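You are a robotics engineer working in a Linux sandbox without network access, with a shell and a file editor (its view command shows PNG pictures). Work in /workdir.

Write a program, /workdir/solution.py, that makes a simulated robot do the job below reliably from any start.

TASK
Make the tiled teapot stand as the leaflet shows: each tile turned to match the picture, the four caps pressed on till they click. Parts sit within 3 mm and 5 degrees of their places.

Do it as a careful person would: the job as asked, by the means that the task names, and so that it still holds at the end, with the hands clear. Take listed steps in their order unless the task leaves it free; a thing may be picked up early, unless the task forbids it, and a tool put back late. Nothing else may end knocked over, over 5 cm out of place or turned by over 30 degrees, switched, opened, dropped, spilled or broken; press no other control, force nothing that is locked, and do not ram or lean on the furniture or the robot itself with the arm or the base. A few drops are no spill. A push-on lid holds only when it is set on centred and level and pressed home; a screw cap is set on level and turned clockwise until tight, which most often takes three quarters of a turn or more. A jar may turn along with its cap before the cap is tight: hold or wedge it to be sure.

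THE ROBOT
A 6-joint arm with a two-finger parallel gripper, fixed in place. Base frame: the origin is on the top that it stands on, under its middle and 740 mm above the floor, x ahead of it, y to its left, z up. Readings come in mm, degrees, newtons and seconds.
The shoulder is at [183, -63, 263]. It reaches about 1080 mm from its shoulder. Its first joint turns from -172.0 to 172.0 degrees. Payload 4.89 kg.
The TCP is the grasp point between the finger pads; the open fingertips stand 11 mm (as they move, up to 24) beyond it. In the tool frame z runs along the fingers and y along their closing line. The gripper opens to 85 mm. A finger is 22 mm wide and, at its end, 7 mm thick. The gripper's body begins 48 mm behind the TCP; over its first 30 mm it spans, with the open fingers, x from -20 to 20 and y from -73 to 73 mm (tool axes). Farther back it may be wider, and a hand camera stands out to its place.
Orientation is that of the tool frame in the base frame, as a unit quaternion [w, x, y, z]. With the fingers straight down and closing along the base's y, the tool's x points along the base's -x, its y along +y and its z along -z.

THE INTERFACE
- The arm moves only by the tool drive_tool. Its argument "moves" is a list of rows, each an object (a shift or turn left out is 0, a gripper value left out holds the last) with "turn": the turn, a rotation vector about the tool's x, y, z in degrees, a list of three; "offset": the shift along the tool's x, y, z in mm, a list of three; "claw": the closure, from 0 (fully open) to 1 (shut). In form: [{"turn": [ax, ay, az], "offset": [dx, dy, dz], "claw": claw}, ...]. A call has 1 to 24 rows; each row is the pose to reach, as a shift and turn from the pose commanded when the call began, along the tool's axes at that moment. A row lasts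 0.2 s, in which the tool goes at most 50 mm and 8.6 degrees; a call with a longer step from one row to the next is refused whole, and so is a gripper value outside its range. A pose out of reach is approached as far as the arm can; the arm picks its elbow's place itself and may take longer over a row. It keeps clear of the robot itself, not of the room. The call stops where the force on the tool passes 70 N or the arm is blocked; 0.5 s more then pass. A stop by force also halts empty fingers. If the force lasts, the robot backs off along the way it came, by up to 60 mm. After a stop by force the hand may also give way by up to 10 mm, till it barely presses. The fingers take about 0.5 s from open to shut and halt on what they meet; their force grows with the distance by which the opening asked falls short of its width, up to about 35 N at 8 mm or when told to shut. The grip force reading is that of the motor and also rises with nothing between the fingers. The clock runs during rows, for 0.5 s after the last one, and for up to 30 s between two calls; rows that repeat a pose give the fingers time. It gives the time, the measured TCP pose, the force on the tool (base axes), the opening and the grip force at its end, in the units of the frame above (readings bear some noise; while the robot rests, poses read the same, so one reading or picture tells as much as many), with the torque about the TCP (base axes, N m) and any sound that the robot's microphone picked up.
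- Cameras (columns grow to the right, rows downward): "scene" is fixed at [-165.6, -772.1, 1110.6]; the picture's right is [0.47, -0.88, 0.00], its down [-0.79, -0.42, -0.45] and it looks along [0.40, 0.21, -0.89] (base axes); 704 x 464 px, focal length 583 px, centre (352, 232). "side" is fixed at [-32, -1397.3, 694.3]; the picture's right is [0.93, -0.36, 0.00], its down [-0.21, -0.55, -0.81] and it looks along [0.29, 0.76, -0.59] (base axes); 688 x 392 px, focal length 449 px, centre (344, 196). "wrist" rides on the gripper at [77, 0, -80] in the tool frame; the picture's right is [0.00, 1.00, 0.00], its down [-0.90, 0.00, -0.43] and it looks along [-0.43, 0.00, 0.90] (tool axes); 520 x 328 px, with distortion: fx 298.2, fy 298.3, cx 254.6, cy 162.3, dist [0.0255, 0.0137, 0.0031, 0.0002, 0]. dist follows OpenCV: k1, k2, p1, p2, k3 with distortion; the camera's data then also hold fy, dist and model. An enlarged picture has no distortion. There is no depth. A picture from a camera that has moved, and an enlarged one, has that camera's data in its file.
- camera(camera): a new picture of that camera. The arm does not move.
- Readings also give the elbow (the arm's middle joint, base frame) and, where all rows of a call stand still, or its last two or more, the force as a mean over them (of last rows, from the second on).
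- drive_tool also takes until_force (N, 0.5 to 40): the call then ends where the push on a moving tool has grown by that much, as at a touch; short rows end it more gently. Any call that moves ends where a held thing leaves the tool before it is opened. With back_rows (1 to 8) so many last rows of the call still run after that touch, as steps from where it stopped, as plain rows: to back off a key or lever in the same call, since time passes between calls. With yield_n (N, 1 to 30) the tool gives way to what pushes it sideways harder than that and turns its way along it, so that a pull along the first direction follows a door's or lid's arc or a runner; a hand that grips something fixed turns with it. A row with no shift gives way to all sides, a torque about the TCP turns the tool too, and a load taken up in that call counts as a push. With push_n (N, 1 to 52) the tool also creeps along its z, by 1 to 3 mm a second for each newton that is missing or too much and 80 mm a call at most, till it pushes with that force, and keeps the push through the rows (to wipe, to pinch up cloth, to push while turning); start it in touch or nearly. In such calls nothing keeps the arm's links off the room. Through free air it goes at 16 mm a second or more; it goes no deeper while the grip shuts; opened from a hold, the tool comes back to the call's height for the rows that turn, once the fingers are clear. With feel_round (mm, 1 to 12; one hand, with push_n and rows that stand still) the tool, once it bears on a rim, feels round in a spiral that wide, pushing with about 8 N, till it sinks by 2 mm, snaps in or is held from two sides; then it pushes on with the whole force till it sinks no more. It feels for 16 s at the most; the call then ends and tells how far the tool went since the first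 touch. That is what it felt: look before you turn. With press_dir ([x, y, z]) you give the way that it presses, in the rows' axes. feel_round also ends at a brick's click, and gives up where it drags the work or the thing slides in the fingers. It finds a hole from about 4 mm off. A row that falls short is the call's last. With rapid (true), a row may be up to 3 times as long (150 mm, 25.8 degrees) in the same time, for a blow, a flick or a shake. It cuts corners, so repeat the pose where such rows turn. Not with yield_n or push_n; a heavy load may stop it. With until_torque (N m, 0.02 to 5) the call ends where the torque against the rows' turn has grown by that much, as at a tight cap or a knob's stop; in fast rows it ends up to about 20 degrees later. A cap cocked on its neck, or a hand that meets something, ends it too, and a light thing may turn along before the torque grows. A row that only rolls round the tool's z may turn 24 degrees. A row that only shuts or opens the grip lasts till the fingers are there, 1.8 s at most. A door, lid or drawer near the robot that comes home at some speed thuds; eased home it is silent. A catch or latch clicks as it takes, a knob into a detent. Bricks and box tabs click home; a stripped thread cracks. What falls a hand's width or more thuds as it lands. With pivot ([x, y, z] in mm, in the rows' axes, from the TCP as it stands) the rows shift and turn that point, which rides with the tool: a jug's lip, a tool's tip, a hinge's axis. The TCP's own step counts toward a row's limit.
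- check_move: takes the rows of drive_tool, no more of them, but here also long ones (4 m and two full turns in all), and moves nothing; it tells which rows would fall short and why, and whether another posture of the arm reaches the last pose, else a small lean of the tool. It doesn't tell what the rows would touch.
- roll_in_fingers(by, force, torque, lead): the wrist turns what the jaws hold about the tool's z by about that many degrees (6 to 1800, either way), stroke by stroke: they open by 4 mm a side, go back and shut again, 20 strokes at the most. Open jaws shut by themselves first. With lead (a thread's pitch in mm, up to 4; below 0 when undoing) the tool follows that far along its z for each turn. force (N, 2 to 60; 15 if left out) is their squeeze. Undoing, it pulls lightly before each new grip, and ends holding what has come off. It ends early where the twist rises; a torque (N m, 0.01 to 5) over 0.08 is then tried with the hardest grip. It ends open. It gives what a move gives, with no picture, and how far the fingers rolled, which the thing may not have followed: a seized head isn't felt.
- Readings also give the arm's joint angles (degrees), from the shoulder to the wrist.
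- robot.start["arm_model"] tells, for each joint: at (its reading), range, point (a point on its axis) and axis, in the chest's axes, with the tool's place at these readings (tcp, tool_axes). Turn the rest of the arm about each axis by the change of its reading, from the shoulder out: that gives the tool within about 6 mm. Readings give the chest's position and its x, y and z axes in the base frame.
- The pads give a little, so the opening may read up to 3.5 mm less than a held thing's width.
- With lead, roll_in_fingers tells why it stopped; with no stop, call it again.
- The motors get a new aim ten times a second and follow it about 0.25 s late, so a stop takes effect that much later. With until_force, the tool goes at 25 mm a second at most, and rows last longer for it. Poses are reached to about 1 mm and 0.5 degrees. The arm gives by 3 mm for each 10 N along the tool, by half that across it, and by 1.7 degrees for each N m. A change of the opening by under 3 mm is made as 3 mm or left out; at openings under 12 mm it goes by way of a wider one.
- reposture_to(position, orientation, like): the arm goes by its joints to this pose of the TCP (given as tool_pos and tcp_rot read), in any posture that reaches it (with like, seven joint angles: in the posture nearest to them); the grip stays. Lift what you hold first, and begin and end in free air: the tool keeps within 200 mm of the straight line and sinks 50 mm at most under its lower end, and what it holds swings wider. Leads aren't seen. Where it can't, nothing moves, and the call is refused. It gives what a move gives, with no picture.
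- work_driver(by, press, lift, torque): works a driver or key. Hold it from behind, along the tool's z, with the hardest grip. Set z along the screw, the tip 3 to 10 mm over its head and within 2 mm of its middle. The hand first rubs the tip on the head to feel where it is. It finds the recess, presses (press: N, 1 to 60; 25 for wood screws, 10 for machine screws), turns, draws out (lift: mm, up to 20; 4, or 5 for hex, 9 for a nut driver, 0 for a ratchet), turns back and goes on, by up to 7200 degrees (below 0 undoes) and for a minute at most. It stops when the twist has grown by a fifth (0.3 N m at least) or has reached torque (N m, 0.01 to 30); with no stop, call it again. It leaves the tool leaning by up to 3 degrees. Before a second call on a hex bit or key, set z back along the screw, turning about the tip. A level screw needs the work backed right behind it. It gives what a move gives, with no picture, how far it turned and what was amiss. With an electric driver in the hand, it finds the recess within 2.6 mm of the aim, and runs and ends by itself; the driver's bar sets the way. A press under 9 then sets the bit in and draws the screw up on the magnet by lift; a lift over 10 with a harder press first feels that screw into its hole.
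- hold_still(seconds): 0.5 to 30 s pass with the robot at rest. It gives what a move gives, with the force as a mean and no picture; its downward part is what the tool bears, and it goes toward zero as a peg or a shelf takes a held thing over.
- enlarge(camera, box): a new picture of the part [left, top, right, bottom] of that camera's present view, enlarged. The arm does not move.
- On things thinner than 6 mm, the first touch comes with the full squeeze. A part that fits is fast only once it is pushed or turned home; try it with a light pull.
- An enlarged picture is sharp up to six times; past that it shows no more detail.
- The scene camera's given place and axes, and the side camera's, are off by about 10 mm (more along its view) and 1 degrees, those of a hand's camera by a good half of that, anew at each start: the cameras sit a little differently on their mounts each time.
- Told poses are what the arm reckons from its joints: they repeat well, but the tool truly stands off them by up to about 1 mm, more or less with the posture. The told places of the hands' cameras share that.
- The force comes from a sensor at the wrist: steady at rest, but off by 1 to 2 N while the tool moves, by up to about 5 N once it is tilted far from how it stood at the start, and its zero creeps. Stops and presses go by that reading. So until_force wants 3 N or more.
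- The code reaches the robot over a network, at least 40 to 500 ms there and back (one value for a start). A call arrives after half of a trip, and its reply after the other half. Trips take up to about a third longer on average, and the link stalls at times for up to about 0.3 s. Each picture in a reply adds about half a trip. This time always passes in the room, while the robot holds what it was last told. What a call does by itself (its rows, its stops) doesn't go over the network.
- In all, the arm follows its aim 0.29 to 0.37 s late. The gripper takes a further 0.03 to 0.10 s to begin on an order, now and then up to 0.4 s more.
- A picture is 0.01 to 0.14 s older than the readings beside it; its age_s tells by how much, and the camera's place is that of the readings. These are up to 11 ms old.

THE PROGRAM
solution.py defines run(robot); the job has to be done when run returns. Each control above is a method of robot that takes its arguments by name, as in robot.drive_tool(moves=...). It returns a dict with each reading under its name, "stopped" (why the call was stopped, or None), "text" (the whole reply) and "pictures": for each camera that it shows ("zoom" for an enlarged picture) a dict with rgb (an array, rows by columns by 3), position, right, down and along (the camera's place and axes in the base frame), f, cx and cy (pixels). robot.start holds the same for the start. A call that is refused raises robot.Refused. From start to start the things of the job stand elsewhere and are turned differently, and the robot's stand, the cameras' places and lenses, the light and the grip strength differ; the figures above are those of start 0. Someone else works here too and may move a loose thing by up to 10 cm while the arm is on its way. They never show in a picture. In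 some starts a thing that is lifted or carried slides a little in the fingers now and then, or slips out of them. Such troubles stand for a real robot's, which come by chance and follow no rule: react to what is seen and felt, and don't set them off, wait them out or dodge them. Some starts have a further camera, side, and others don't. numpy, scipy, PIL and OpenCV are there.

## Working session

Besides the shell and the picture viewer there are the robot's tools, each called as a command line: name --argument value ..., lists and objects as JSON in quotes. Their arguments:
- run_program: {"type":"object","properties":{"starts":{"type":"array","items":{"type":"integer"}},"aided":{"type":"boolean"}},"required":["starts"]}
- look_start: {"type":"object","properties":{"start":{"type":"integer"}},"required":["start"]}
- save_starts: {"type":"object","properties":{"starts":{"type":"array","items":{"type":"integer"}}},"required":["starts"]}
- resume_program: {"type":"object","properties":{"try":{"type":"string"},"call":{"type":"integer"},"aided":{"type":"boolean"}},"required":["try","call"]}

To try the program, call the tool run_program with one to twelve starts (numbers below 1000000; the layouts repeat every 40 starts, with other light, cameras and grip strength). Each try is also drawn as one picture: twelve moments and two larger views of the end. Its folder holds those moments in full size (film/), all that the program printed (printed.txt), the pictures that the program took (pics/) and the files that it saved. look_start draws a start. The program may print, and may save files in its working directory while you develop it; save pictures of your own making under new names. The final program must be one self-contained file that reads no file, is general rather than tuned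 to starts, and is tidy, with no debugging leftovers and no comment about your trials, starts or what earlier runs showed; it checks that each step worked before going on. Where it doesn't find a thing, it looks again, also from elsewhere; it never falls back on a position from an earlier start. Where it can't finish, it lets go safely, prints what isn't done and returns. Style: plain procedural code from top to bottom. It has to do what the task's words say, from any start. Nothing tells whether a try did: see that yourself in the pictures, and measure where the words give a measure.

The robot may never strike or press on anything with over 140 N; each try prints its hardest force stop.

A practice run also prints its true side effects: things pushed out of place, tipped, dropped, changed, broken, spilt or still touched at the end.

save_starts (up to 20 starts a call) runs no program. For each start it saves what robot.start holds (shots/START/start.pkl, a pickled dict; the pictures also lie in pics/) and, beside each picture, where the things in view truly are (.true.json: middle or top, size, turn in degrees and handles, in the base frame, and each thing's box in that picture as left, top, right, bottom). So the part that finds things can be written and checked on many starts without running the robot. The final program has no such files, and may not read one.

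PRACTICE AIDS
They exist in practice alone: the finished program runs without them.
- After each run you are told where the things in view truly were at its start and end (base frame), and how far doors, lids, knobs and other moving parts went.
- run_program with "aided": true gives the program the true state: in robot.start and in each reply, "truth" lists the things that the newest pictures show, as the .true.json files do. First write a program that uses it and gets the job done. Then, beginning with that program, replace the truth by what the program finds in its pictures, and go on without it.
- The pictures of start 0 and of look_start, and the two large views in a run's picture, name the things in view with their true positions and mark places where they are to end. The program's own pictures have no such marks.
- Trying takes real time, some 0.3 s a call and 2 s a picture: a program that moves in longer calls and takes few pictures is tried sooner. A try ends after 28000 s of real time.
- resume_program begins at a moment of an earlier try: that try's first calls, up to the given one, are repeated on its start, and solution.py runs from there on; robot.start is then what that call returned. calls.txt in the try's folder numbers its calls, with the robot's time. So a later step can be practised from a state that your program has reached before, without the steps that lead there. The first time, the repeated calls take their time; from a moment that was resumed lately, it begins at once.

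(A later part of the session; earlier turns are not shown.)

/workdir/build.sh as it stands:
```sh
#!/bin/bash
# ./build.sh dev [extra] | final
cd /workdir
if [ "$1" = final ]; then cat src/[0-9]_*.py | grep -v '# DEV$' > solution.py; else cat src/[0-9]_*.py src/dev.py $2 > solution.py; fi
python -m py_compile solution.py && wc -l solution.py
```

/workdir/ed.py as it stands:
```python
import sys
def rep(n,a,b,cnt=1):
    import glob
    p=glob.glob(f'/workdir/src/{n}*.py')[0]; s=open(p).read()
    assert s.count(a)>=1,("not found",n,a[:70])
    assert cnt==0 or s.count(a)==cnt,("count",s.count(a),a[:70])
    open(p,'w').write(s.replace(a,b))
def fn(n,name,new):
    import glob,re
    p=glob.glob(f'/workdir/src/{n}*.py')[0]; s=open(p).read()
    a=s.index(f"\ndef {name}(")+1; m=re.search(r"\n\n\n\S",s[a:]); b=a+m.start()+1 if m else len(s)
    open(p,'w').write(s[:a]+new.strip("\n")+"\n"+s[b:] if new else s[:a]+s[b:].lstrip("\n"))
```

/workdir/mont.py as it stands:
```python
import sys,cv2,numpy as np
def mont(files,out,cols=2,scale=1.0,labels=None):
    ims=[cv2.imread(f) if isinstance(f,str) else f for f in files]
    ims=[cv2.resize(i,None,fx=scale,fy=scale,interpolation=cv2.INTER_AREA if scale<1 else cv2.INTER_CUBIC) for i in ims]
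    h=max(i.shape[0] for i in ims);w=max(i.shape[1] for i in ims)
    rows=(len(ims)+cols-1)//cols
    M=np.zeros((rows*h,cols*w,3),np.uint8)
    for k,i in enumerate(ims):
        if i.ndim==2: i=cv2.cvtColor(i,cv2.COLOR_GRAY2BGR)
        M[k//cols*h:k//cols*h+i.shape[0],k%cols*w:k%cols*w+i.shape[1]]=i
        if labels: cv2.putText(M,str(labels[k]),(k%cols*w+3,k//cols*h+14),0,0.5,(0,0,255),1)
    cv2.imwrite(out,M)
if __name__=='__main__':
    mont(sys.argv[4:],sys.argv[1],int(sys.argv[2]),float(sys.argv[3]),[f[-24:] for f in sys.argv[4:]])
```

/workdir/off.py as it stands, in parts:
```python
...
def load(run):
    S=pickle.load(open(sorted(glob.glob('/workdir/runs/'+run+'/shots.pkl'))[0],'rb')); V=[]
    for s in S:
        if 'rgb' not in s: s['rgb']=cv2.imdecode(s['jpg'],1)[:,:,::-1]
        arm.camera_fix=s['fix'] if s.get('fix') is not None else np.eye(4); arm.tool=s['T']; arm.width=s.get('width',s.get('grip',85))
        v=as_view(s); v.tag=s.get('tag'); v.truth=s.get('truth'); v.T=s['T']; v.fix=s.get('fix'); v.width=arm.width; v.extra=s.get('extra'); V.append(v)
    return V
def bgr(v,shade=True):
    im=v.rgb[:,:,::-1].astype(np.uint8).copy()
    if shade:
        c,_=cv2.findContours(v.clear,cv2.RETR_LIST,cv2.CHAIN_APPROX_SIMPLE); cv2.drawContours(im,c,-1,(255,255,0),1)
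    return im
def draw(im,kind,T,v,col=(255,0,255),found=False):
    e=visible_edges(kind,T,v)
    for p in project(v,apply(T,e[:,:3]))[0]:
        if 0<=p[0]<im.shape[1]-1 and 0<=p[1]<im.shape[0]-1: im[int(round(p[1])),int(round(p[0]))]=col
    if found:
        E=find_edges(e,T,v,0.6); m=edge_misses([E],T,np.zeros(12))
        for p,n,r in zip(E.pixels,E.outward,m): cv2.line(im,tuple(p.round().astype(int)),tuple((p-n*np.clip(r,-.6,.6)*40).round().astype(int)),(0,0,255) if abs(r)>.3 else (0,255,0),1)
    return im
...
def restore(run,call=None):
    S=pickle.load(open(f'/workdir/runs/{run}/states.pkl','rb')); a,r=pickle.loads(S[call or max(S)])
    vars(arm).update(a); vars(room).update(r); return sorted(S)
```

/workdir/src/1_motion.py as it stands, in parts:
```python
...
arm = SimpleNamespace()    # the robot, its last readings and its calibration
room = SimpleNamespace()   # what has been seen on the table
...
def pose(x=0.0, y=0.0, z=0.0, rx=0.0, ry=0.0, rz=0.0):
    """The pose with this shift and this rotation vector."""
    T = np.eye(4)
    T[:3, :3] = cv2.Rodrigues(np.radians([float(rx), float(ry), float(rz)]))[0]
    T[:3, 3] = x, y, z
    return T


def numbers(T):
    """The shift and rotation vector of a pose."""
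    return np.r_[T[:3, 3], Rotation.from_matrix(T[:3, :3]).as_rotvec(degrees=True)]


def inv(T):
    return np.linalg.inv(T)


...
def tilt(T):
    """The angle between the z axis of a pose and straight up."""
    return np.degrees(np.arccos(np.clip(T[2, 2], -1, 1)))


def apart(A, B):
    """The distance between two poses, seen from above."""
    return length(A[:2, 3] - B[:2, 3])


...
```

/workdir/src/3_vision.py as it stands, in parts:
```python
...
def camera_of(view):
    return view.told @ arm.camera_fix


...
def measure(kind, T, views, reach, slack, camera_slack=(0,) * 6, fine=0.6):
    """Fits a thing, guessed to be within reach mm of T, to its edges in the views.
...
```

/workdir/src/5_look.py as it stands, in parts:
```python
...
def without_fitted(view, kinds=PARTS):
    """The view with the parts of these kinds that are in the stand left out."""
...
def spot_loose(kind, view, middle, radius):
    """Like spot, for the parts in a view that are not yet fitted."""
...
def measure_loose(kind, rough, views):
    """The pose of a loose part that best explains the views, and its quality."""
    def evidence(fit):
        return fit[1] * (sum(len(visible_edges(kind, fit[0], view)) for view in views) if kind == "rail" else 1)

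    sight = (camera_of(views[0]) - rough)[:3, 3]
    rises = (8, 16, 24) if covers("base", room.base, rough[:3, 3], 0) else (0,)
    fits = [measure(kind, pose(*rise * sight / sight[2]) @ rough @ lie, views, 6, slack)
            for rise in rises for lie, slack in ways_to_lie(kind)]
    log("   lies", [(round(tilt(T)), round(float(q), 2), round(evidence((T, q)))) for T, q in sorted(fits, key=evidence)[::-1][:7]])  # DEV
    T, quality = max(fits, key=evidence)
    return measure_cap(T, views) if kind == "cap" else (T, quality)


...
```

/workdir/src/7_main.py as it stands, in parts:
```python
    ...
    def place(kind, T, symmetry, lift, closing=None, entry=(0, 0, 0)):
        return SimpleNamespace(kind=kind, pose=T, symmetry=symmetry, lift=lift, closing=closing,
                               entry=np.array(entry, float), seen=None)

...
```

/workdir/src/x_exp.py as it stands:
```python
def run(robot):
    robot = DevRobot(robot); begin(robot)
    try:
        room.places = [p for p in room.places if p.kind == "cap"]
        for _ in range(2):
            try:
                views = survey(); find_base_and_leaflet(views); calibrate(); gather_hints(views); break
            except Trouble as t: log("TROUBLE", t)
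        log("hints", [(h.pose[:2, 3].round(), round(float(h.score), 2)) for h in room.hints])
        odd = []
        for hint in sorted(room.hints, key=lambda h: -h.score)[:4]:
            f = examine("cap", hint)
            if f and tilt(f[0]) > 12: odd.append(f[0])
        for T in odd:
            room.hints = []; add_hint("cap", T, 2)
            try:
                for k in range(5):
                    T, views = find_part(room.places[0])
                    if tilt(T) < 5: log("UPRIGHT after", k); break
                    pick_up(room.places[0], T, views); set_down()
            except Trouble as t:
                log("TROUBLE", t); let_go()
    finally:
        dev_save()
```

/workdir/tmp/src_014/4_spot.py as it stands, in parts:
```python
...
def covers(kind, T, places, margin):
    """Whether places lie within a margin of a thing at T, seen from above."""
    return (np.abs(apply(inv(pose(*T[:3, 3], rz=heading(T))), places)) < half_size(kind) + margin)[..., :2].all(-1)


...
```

```bash
cd /workdir && grep -n -e 'examine rail' -e '  ->' -e TROUBLE runs/015_start15/log.txt | sed 's/  */ /g' | cut -c1-200 | grep -B1 -A3 -e TROUBLE | head -70
```

```text
32:[ 201| 44] -> [ 355.13 -444.02 7.36] yaw 138.16 tilt 0.32 q 0.97 | truth off [0.1 1. 0.4] yaw 138.0 tilt 0
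39:[ 241| 48] TROUBLE the rail has slid in the fingers
43:[ 258| 51] examine rail [ 355.23 -443.79 8. ] 1.5 [(1.0, 2)]
45:[ 261| 53] -> [ 355.54 -443.67 7.46] yaw 33.26 tilt 0.22 q 0.9 | truth off [0.5 0.3 0.5] yaw -147.0 tilt 0
60:[ 305| 61] -> [378.03 104.18 16.22] yaw 44.57 tilt 0.27 q 0.87 | truth off [-1. 1.2 0.2] yaw 45.0 tilt 0
--
228:[ 720|162] -> [267.32 -98.19 13.7 ] yaw -132.77 tilt 0.89 q 1.0 | truth off [-1.7 0.8 -2.3] yaw 47.0 tilt 0
241:[ 732|163] TROUBLE the arm did not get there: stopped in row 10: the held thing left the tool; the commanded pose is now the measured one
251:[ 740|166] -> [269.05 -97.38 16.29] yaw -133.81 tilt 0.2 q 1.0 | truth off [0. 0.6 0.3] yaw 46.0 tilt 0
269:[ 769|173] -> [ 370.57 -465.73 7.46] yaw -133.64 tilt 0.79 q 1.0 | truth off [0.6 0.3 0.5] yaw 46.0 tilt 0
286:[ 824|182] -> [331.67 -34.48 15.96] yaw -47.07 tilt 0.29 q 0.95 | truth off [-0.3 0.5 -0. ] yaw 133.0 tilt 0
--
400:[1104|237] -> [ 820.84 -365.65 16.16] yaw 135.1 tilt 179.87 q 0.98 | truth off [-0.2 1.4 0.2] yaw -45.0 tilt 180
415:[1169|241] TROUBLE the rail does not lie flat in its place
427:[1185|245] examine rail [ 598.8 -225.36 21. ] 3.0 [(0.9, 6)]
429:[1187|247] -> [ 601.8 -223. 33.98] yaw 123.25 tilt 89.7 q 0.66 
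430:[1189|248] examine rail [ 601.8 -223. 33.98] 2.0 [(0.91, 8)]
432:[1191|250] -> [ 596.8 -225.11 22.48] yaw 122.6 tilt 35.04 q 0.66 
435:[1196|251] TROUBLE the rail is no longer where it was seen
453:[1214|255] examine rail [215.97 -98.97 14. ] 0.66 [(0.77, 110)]
455:[1214|256] -> [127.73 -32.74 14.91] yaw 89.92 tilt 89.98 q 0.57 
462:[1217|257] examine rail [ 272.33 -159.31 14. ] 0.65 []
--
468:[1288|277] -> [ 601.76 -222.82 34.68] yaw 123.45 tilt 89.53 q 0.66 
471:[1298|278] TROUBLE the rail is no longer where it was seen
483:[1314|282] examine rail [ 601.76 -222.82 34.68] 2.0 [(0.91, 8)]
485:[1316|284] -> [ 597.16 -225.13 23.2 ] yaw 122.96 tilt 35.01 q 0.66 
488:[1321|285] TROUBLE the rail is no longer where it was seen
500:[1397|303] examine rail [ 602.81 -220.85 14. ] 0.76 [(0.88, 7)]
502:[1399|305] -> [ 596.69 -225.53 30.02] yaw 120.77 tilt 90.27 q 0.72 
503:[1401|306] examine rail [ 596.69 -225.53 30.02] 2.0 [(0.9, 10), (0.6, 114)]
--
608:[1646|361] -> [ 416.61 -245.39 34.71] yaw -134.31 tilt 2.02 q 0.83 | truth off [-89.4 138.6 -0.3] yaw 11.0 tilt 0
612:[1658|362] TROUBLE the cap did not come up cleanly
616:[1662|365] -> [ 414.16 -254.75 17.44] yaw 45.56 tilt 28.66 q 0.41 | truth off [-91.8 129.2 -17.6] yaw 10.0 tilt 0
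619:[1670|368] -> [ 536.45 -347.97 4. ] yaw -179.42 tilt 45.41 q 0.27 | truth off [ 30.4 36. -31. ] yaw 10.0 tilt 0
622:[1692|371] -> [ 510.46 -224.92 22.99] yaw 143.94 tilt 113.46 q 0.42 | truth off [ 4.5 159.1 -12. ] yaw 10.0 tilt 0
--
643:[1737|392] -> [ 505.95 -383.34 33.83] yaw -134.66 tilt 1.2 q 0.87 | truth off [-0.1 0.7 -1.2] yaw 10.0 tilt 0
647:[1750|393] TROUBLE the cap did not come up cleanly
661:[1780|403] -> [ 506.15 -392.71 17.35] yaw 89.04 tilt 29.89 q 0.38 | truth off [ 1.1 -8.7 -17.6] yaw 10.0 tilt 0
664:[1788|406] -> [ 580.64 -228.28 10.87] yaw 1.27 tilt 39.25 q 0.2 | truth off [ 75.6 155.7 -24.1] yaw 10.0 tilt 0
667:[1800|409] -> [ 550.19 -289.9 -2.46] yaw 0.32 tilt 44.09 q 0.29 | truth off [ 45.2 94.1 -37.5] yaw 10.0 tilt 0
--
673:[1810|415] -> [ 416.71 -244.85 34.54] yaw -179.91 tilt 0.73 q 0.92 | truth off [-88.3 139.2 -0.5] yaw 10.0 tilt 0
677:[1822|416] TROUBLE the cap did not come up cleanly
691:[1839|422] -> [ 536.75 -349.68 3.26] yaw 129.09 tilt 66.02 q 0.27 | truth off [ 31.8 33.3 -31.7] yaw 10.0 tilt 0
694:[1861|425] -> [ 449.55 -234.11 46.59] yaw 122.27 tilt 60.0 q 0.42 | truth off [-55.5 148.9 11.6] yaw 10.0 tilt 0
697:[1872|428] -> [ 410.69 -248.28 15.05] yaw 134.42 tilt 33.11 q 0.32 | truth off [-94.3 134.7 -20. ] yaw 10.0 tilt 0
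--
703:[1942|448] -> [ 671.97 -601.54 8.6 ] yaw 0.0 tilt 0.16 q 0.89 | truth off [-0. 1.5 2.6] yaw 35.0 tilt 180
733:[2025|452] TROUBLE the cap does not click
756:[2042|458] -> [ 647.12 -294.77 20.05] yaw -141.43 tilt 85.88 q 0.45 | truth off [-29.9 -40.8 14.1] yaw 90.0 tilt 0
762:[2054|461] -> [ 637.65 -300.12 14.05] yaw 104.33 tilt 81.74 q 0.32 | truth off [-39.4 -46.1 8. ] yaw 90.0 tilt 0
767:[2061|464] -> [ 647.14 -296.19 20.4 ] yaw -73.93 tilt 98.84 q 0.46 | truth off [-29.9 -42.2 14.4] yaw 90.0 tilt 0
```

```bash
cd /workdir && cat > tmp/t1.py <<'E'
from off import *
run='015_start15'
V=load(run); S=pickle.load(open(f'runs/{run}/shots.pkl','rb')); restore(run)
for p in room.places[11:]: p.seen=None
for i in (244,247,274,281,302,305):
    arm.camera_fix=S[i]['fix']; t=time.time()
    rough=spot_loose('rail',V[i],np.array([598,-225,14]),200)[0][1]
    T,q=measure_loose('rail',rough,V[i+1:i+3]); B=inv(room.base)@T
    print(i,B[:3,3],round(tilt(T)),numbers(B@inv(room.places[12].pose))[3:],round(q,2),round(time.time()-t,1))
ims=[draw(bgr(v),'rail',T,v) for v in V[i+1:i+3]]
cv2.imwrite('tmp/a.png',np.hstack(ims))
E
python - < tmp/t1.py
```

```text
[   0|  0]    lies [(2, 0.63, 357), (178, 0.59, 341), (178, 0.59, 341), (2, 0.6, 339), (2, 0.6, 337), (90, 0.64, 336), (35, 0.58, 334)]
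244 [78.37 11.17 16.7 ] 2 [   1.06 -179.95    2.88] 0.63 1.0
[   0|  0]    lies [(35, 0.64, 368), (35, 0.63, 357), (178, 0.62, 355), (178, 0.61, 353), (35, 0.62, 351), (35, 0.62, 351), (90, 0.6, 346)]
247 [80.66 -4.41 23.13] 35 [ -1.82 144.93  -2.43] 0.64 1.0
[   0|  0]    lies [(177, 0.66, 377), (35, 0.62, 358), (35, 0.63, 356), (35, 0.63, 355), (35, 0.63, 355), (178, 0.61, 351), (2, 0.61, 345)]
274 [78.65 -5.03 17.55] 177 [-2.89  0.23  1.13] 0.66 1.0
[   0|  0]    lies [(178, 0.62, 355), (179, 0.62, 355), (178, 0.61, 354), (35, 0.62, 353), (90, 0.61, 347), (35, 0.6, 347), (90, 0.61, 346)]
281 [ 78.87 -20.44  18.01] 178 [-1.6   0.06  0.59] 0.62 1.1
[   0|  0]    lies [(36, 0.68, 383), (90, 0.71, 379), (36, 0.66, 377), (90, 0.7, 374), (90, 0.65, 369), (173, 0.64, 368), (90, 0.64, 367)]
302 [82.72 -3.38 25.22] 36 [ -0.25 144.84  -8.17] 0.68 1.1
[   0|  0]    lies [(90, 0.58, 337), (90, 0.57, 326), (90, 0.56, 324), (90, 0.6, 316), (90, 0.6, 306), (90, 0.51, 267), (178, 0.46, 264)]
305 [78.33 -5.28 34.51] 90 [-3.09 89.75 -5.06] 0.58 1.1
```

View /workdir/tmp/a.png

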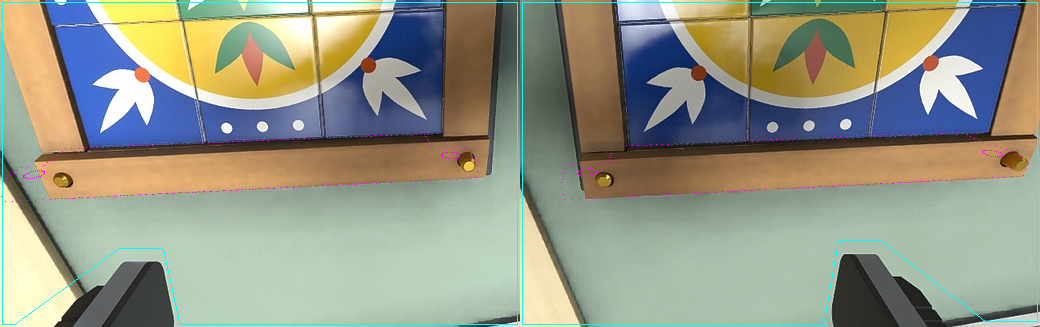

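```bash
cd /workdir && python - <<'E'
from ed import *
rep(5,'''    sight = (camera_of(views[0]) - rough)[:3, 3]
''','''    for home in (room.base @ place.pose for place in room.places if place.kind == kind == "rail"):
        if apart(home, rough) < 15 and abs(home[:3, 0] @ rough[:3, 0]) > 0.99:      # it hangs on the pins
            views = [without_fitted(view, [kind]) for view in views]
            return measure(kind, pose(z=3) @ home, views, 4, (1, 0.5, 3, 0.3, 3, 0.3))
    sight = (camera_of(views[0]) - rough)[:3, 3]
''')
E
python - < tmp/t1.py
```

```text
[   0|  0]    lies [(2, 0.63, 357), (178, 0.59, 341), (178, 0.59, 341), (2, 0.6, 339), (2, 0.6, 337), (90, 0.64, 336), (35, 0.58, 334)]
244 [78.37 11.17 16.7 ] 2 [   1.06 -179.95    2.88] 0.63 1.1
[   0|  0]    lies [(35, 0.64, 368), (35, 0.63, 357), (178, 0.62, 355), (178, 0.61, 353), (35, 0.62, 351), (35, 0.62, 351), (90, 0.6, 346)]
247 [80.66 -4.41 23.13] 35 [ -1.82 144.93  -2.43] 0.64 1.1
[   0|  0]    lies [(177, 0.66, 377), (35, 0.62, 358), (35, 0.63, 356), (35, 0.63, 355), (35, 0.63, 355), (178, 0.61, 351), (2, 0.61, 345)]
274 [78.65 -5.03 17.55] 177 [-2.89  0.23  1.13] 0.66 1.1
[   0|  0]    lies [(178, 0.62, 355), (179, 0.62, 355), (178, 0.61, 354), (35, 0.62, 353), (90, 0.61, 347), (35, 0.6, 347), (90, 0.61, 346)]
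281 [ 78.87 -20.44  18.01] 178 [-1.6   0.06  0.59] 0.62 1.2
[   0|  0]    lies [(36, 0.68, 383), (90, 0.71, 379), (36, 0.66, 377), (90, 0.7, 374), (90, 0.65, 369), (173, 0.64, 368), (90, 0.64, 367)]
302 [82.72 -3.38 25.22] 36 [ -0.25 144.84  -8.17] 0.68 1.2
[   0|  0]    lies [(90, 0.58, 337), (90, 0.57, 326), (90, 0.56, 324), (90, 0.6, 316), (90, 0.6, 306), (90, 0.51, 267), (178, 0.46, 264)]
305 [78.33 -5.28 34.51] 90 [-3.09 89.75 -5.06] 0.58 1.2
```

```bash
cd /workdir && grep -n '=====' runs/015_start15/log.txt | sed -n 14,20p; cat > tmp/t1.py <<'E'
from off import *
run='015_start15'
V=load(run); S=pickle.load(open(f'runs/{run}/shots.pkl','rb')); calls=restore(run); restore(run,calls[15])
print([p.seen is not None for p in room.places])
for i in (244,247,274,281,302,305):
    arm.camera_fix=S[i]['fix']; t=time.time()
    rough=spot_loose('rail',V[i],np.array([598,-225,14]),200)[0][1]
    print(numbers(inv(room.base)@rough))
    T,q=measure_loose('rail',rough,V[i+1:i+3]); B=inv(room.base)@T
    print(i,B[:3,3],round(tilt(T)),numbers(B@inv(room.places[12].pose))[3:],round(q,2),round(time.time()-t,1))
ims=[draw(bgr(v),'rail',T,v) for v in V[i+1:i+3]]
cv2.imwrite('tmp/a.png',np.hstack(ims))
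E
python - < tmp/t1.py | grep -v lies
```

```text
361:[1026|220] ===== rail [-82.   0.] call 866
387:[1087|231] ===== rail [82.  0.] call 916
416:[1169|241] ===== rail [82.  0.] call 978
436:[1196|251] ===== rail [82.  0.] call 1005
472:[1298|278] ===== rail [82.  0.] call 1097
489:[1321|285] ===== rail [82.  0.] call 1117
525:[1471|319] ===== cap [82. 82.] call 1238
[True, True, True, True, True, True, True, True, True, True, True, True, False, False, False, False, False]
[77.5  20.13 14.    0.    0.   89.75]
244 [78.49 11.24 16.7 ] 2 [   0.28 -179.94    2.88] 0.63 1.3
[ 76.1  -14.83  14.     0.     0.    89.75]
247 [80.64 -4.36 23.13] 35 [ -1.19 144.94  -2.63] 0.64 1.3
[76.4  18.45 14.    0.    0.   89.75]
274 [79.98 10.14 21.38] 35 [ -1.16 144.92  -2.49] 0.59 1.3
[ 77.78 -15.93  14.     0.     0.    89.75]
281 [ 78.71 -20.37  18.01] 178 [-1.6   0.06  0.09] 0.62 1.3
[ 91.1  -17.49  14.     0.     0.    92.75]
302 [82.71 -3.34 25.22] 36 [  0.39 144.86  -8.37] 0.68 1.2
[ 90.52 -14.72  14.     0.     0.    92.75]
305 [78.31 -5.2  34.51] 90 [-2.7  89.77 -5.45] 0.58 1.1
```

```bash
cd /workdir && python - <<'E'
from ed import *
rep(5,'if apart(home, rough) < 15 and','if covers(kind, home, rough[:3, 3], 6) and')
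E
python - < tmp/t1.py | grep -v lies | grep -v '^\['
```

```text
244 [79.56 -1.27 19.37] 178 [-1.78  0.46  0.14] 0.95 0.1
247 [79.91 -1.17 20.23] 178 [-1.9   0.39  0.15] 0.94 0.1
274 [80.07 -1.16 20.59] 178 [-1.83  0.42  0.12] 0.85 0.1
281 [79.86 -1.08 20.14] 178 [-1.46  0.38  0.02] 0.95 0.1
302 [81.96 -0.29 24.42] 179 [-1.35 -0.09  0.07] 0.68 0.1
305 [82.13 -0.12 24.66] 178 [-1.61 -0.17  0.1 ] 0.53 0.1
```

```bash
cd /workdir && python - <<'E'
from ed import *
rep(5,'views, 4, (1, 0.5, 3, 0.3, 3, 0.3))','views, 4, (0, 0, 3, 0, 3, 0), fine=2)')
E
python - < tmp/t1.py | grep -v lies | grep -v '^\['; ./build.sh dev src/x_exp.py
```

```text
244 [82.    0.   24.51] 178 [-1.51 -0.    0.  ] 1.0 0.1
247 [82.    0.   24.68] 178 [-1.51 -0.    0.  ] 1.0 0.1
274 [82.    0.   24.81] 178 [-1.6  0.   0. ] 0.98 0.1
281 [82.    0.   24.67] 178 [-1.5 -0.   0. ] 0.98 0.1
302 [82.    0.   24.49] 178 [-1.55 -0.    0.  ] 0.81 0.1
305 [82.    0.   24.83] 178 [-1.61  0.    0.  ] 0.82 0.1
1618 solution.py
```

run_program --starts '[0,8,11,15]' --aided true

```text
start 0: the program ran to its end; ended at 263 s after 165 calls; force stops 0; side effects: none; picture: runs/017_start0/film.png
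truly, at the start (base frame, mm): slate base middle [341.0, -581.0, 18.0], turned -98.0 degrees; flower tile middle [321.0, -348.0, 16.0], turned -174.0 degrees; border tile middle [220.0, -174.0, 16.0], turned -2.0 degrees; corner tile middle [459.0, -262.0, 14.0], turned 127.0 degrees; border tile middle [287.0, -189.0, 16.0], turned -1.0 degrees; corner tile middle [220.0, -260.0, 16.0], turned 2.0 degrees; border tile middle [443.0, -361.0, 16.0], turned -10.0 degrees; corner tile middle [326.0, -256.0, 16.0], turned -15.0 degrees; border tile middle [397.0, -124.0, 14.0], turned 64.0 degrees; corner tile middle [220.0, -346.0, 16.0], turned -178.0 degrees; frame rail middle [268.0, -841.0, 16.0], turned -93.0 degrees; frame rail middle [313.0, -949.0, 16.0], turned -81.0 degrees; frame rail middle [376.0, -846.0, 16.0], turned -93.0 degrees; frame rail middle [428.0, -849.0, 16.0], turned -93.0 degrees; corner cap middle [243.0, -720.0, 15.0], turned -6.0 degrees; corner cap middle [94.0, -863.0, 6.0], turned -66.0 degrees
truly, at the end (base frame, mm): slate base middle [341.0, -581.0, 18.0], turned -98.0 degrees; flower tile middle [321.0, -348.0, 16.0], turned -174.0 degrees; border tile middle [220.0, -174.0, 16.0], turned -2.0 degrees; corner tile middle [459.0, -262.0, 14.0], turned 127.0 degrees; border tile middle [287.0, -189.0, 16.0], turned -1.0 degrees; corner tile middle [220.0, -260.0, 16.0], turned 2.0 degrees; border tile middle [443.0, -361.0, 16.0], turned -10.0 degrees; corner tile middle [326.0, -256.0, 16.0], turned -15.0 degrees; border tile middle [397.0, -124.0, 14.0], turned 64.0 degrees; corner tile middle [220.0, -346.0, 16.0], turned -178.0 degrees; frame rail middle [268.0, -841.0, 16.0], turned -93.0 degrees; frame rail middle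 [313.0, -949.0, 16.0], turned -81.0 degrees; frame rail middle [376.0, -846.0, 16.0], turned -93.0 degrees; frame rail middle [428.0, -849.0, 16.0], turned -93.0 degrees; corner cap middle [243.0, -720.0, 15.0], turned -6.0 degrees; corner cap middle [94.0, -863.0, 6.0], turned -66.0 degrees

start 8: the program ran to its end; ended at 215 s after 169 calls; force stops 0; side effects: none; picture: runs/017_start8/film.png
truly, at the start (base frame, mm): slate base middle [276.0, -556.0, 18.0], turned 89.0 degrees; flower tile middle [308.0, -706.0, 15.0], turned -54.0 degrees; border tile middle [380.0, -926.0, 16.0], turned 178.0 degrees; corner tile middle [200.0, -840.0, 16.0], turned 88.0 degrees; border tile middle [309.0, -968.0, 16.0], turned -30.0 degrees; corner tile middle [380.0, -840.0, 16.0], turned -178.0 degrees; border tile middle [180.0, -767.0, 16.0], turned 155.0 degrees; corner tile middle [290.0, -840.0, 16.0], turned -92.0 degrees; border tile middle [162.0, -919.0, 16.0], turned -89.0 degrees; corner tile middle [380.0, -754.0, 16.0], turned 2.0 degrees; frame rail middle [340.0, -260.0, 16.0], turned 90.0 degrees; frame rail middle [288.0, -260.0, 16.0], turned 90.0 degrees; frame rail middle [231.0, -260.0, 16.0], turned 90.0 degrees; frame rail middle [179.0, -260.0, 16.0], turned 90.0 degrees; corner cap middle [440.0, -348.0, 10.0], turned 171.0 degrees; corner cap middle [537.0, -281.0, 6.0], turned -102.0 degrees
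truly, at the end (base frame, mm): slate base middle [276.0, -556.0, 18.0], turned 89.0 degrees; flower tile middle [308.0, -706.0, 15.0], turned -54.0 degrees; border tile middle [380.0, -926.0, 16.0], turned 178.0 degrees; corner tile middle [200.0, -840.0, 16.0], turned 88.0 degrees; border tile middle [309.0, -968.0, 16.0], turned -30.0 degrees; corner tile middle [380.0, -840.0, 16.0], turned -178.0 degrees; border tile middle [180.0, -767.0, 16.0], turned 155.0 degrees; corner tile middle [290.0, -840.0, 16.0], turned -92.0 degrees; border tile middle [162.0, -919.0, 16.0], turned -89.0 degrees; corner tile middle [380.0, -754.0, 16.0], turned 2.0 degrees; frame rail middle [340.0, -260.0, 16.0], turned 90.0 degrees; frame rail middle [288.0, -260.0, 16.0], turned 90.0 degrees; frame rail middle [231.0, -260.0, 16.0], turned 90.0 degrees; frame rail middle [179.0, -260.0, 16.0], turned 90.0 degrees; corner cap middle [440.0, -348.0, 10.0], turned 171.0 degrees; corner cap middle [537.0, -281.0, 6.0], turned -102.0 degrees

start 11: the program ran to its end; ended at 261 s after 174 calls; force stops 0; side effects: none; picture: runs/017_start11/film.png
truly, at the start (base frame, mm): slate base middle [406.0, 56.0, 18.0], turned -46.0 degrees; flower tile middle [316.0, 185.0, 15.0], turned -90.0 degrees; border tile middle [66.0, 245.0, 16.0], turned 43.0 degrees; corner tile middle [289.0, 360.0, 13.0], turned 123.0 degrees; border tile middle [98.0, 347.0, 14.0], turned 157.0 degrees; corner tile middle [127.0, 184.0, 16.0], turned 47.0 degrees; border tile middle [374.0, 240.0, 14.0], turned -151.0 degrees; corner tile middle [302.0, 277.0, 16.0], turned -38.0 degrees; border tile middle [174.0, 428.0, 13.0], turned 19.0 degrees; corner tile middle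 [233.0, 116.0, 16.0], turned -136.0 degrees; frame rail middle [566.0, -198.0, 16.0], turned -45.0 degrees; frame rail middle [603.0, -161.0, 16.0], turned -45.0 degrees; frame rail middle [643.0, -121.0, 16.0], turned -45.0 degrees; frame rail middle [680.0, -84.0, 16.0], turned -45.0 degrees; corner cap middle [366.0, -244.0, 6.0], turned 70.0 degrees; corner cap middle [408.0, -347.0, 6.0], turned 164.0 degrees
truly, at the end (base frame, mm): slate base middle [406.0, 56.0, 18.0], turned -46.0 degrees; flower tile middle [316.0, 185.0, 15.0], turned -90.0 degrees; border tile middle [66.0, 245.0, 16.0], turned 43.0 degrees; corner tile middle [289.0, 360.0, 13.0], turned 123.0 degrees; border tile middle [98.0, 347.0, 14.0], turned 157.0 degrees; corner tile middle [127.0, 184.0, 16.0], turned 47.0 degrees; border tile middle [374.0, 240.0, 14.0], turned -151.0 degrees; corner tile middle [302.0, 277.0, 16.0], turned -38.0 degrees; border tile middle [174.0, 428.0, 13.0], turned 19.0 degrees; corner tile middle [233.0, 116.0, 16.0], turned -136.0 degrees; frame rail middle [566.0, -198.0, 16.0], turned -45.0 degrees; frame rail middle [603.0, -161.0, 16.0], turned -45.0 degrees; frame rail middle [643.0, -121.0, 16.0], turned -45.0 degrees; frame rail middle [680.0, -84.0, 16.0], turned -45.0 degrees; corner cap middle [366.0, -244.0, 6.0], turned 70.0 degrees; corner cap middle [408.0, -347.0, 6.0], turned 164.0 degrees

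start 15: the program ran to its end; ended at 195 s after 170 calls; force stops 0; side effects: none; picture: runs/017_start15/film.png
truly, at the start (base frame, mm): slate base middle [531.0, -271.0, 18.0], turned -57.0 degrees; flower tile middle [379.0, 103.0, 16.0], turned 45.0 degrees; border tile middle [208.0, -38.0, 16.0], turned 43.0 degrees; corner tile middle [431.0, 55.0, 16.0], turned -50.0 degrees; border tile middle [427.0, -140.0, 13.0], turned -67.0 degrees; corner tile middle [269.0, -99.0, 16.0], turned 47.0 degrees; border tile middle [503.0, -61.0, 14.0], turned -162.0 degrees; corner tile middle [332.0, -35.0, 16.0], turned 133.0 degrees; border tile middle [304.0, 135.0, 13.0], turned -141.0 degrees; corner tile middle [328.0, -227.0, 15.0], turned -142.0 degrees; frame rail middle [813.0, -564.0, 16.0], turned 138.0 degrees; frame rail middle [744.0, -444.0, 16.0], turned -45.0 degrees; frame rail middle [784.0, -403.0, 16.0], turned -45.0 degrees; frame rail middle [821.0, -367.0, 16.0], turned -45.0 degrees; corner cap middle [576.0, -448.0, 15.0], turned -7.0 degrees; corner cap middle [672.0, -603.0, 6.0], turned 35.0 degrees
truly, at the end (base frame, mm): slate base middle [531.0, -271.0, 18.0], turned -57.0 degrees; flower tile middle [379.0, 103.0, 16.0], turned 45.0 degrees; border tile middle [208.0, -38.0, 16.0], turned 43.0 degrees; corner tile middle [431.0, 55.0, 16.0], turned -50.0 degrees; border tile middle [427.0, -140.0, 13.0], turned -67.0 degrees; corner tile middle [269.0, -99.0, 16.0], turned 47.0 degrees; border tile middle [503.0, -61.0, 14.0], turned -162.0 degrees; corner tile middle [332.0, -35.0, 16.0], turned 133.0 degrees; border tile middle [304.0, 135.0, 13.0], turned -141.0 degrees; corner tile middle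 [328.0, -227.0, 15.0], turned -142.0 degrees; frame rail middle [813.0, -564.0, 16.0], turned 138.0 degrees; frame rail middle [744.0, -444.0, 16.0], turned -45.0 degrees; frame rail middle [784.0, -403.0, 16.0], turned -45.0 degrees; frame rail middle [821.0, -367.0, 16.0], turned -45.0 degrees; corner cap middle [576.0, -448.0, 15.0], turned -7.0 degrees; corner cap middle [672.0, -603.0, 6.0], turned 35.0 degrees
```

```bash
cd /workdir; for s in 0 8 11 15; do echo == $s; ./lg 017_start$s 150 400 150 | sed -n '/hints/,$p'; done
```

```text
== 0
== 8
== 11
== 15
```

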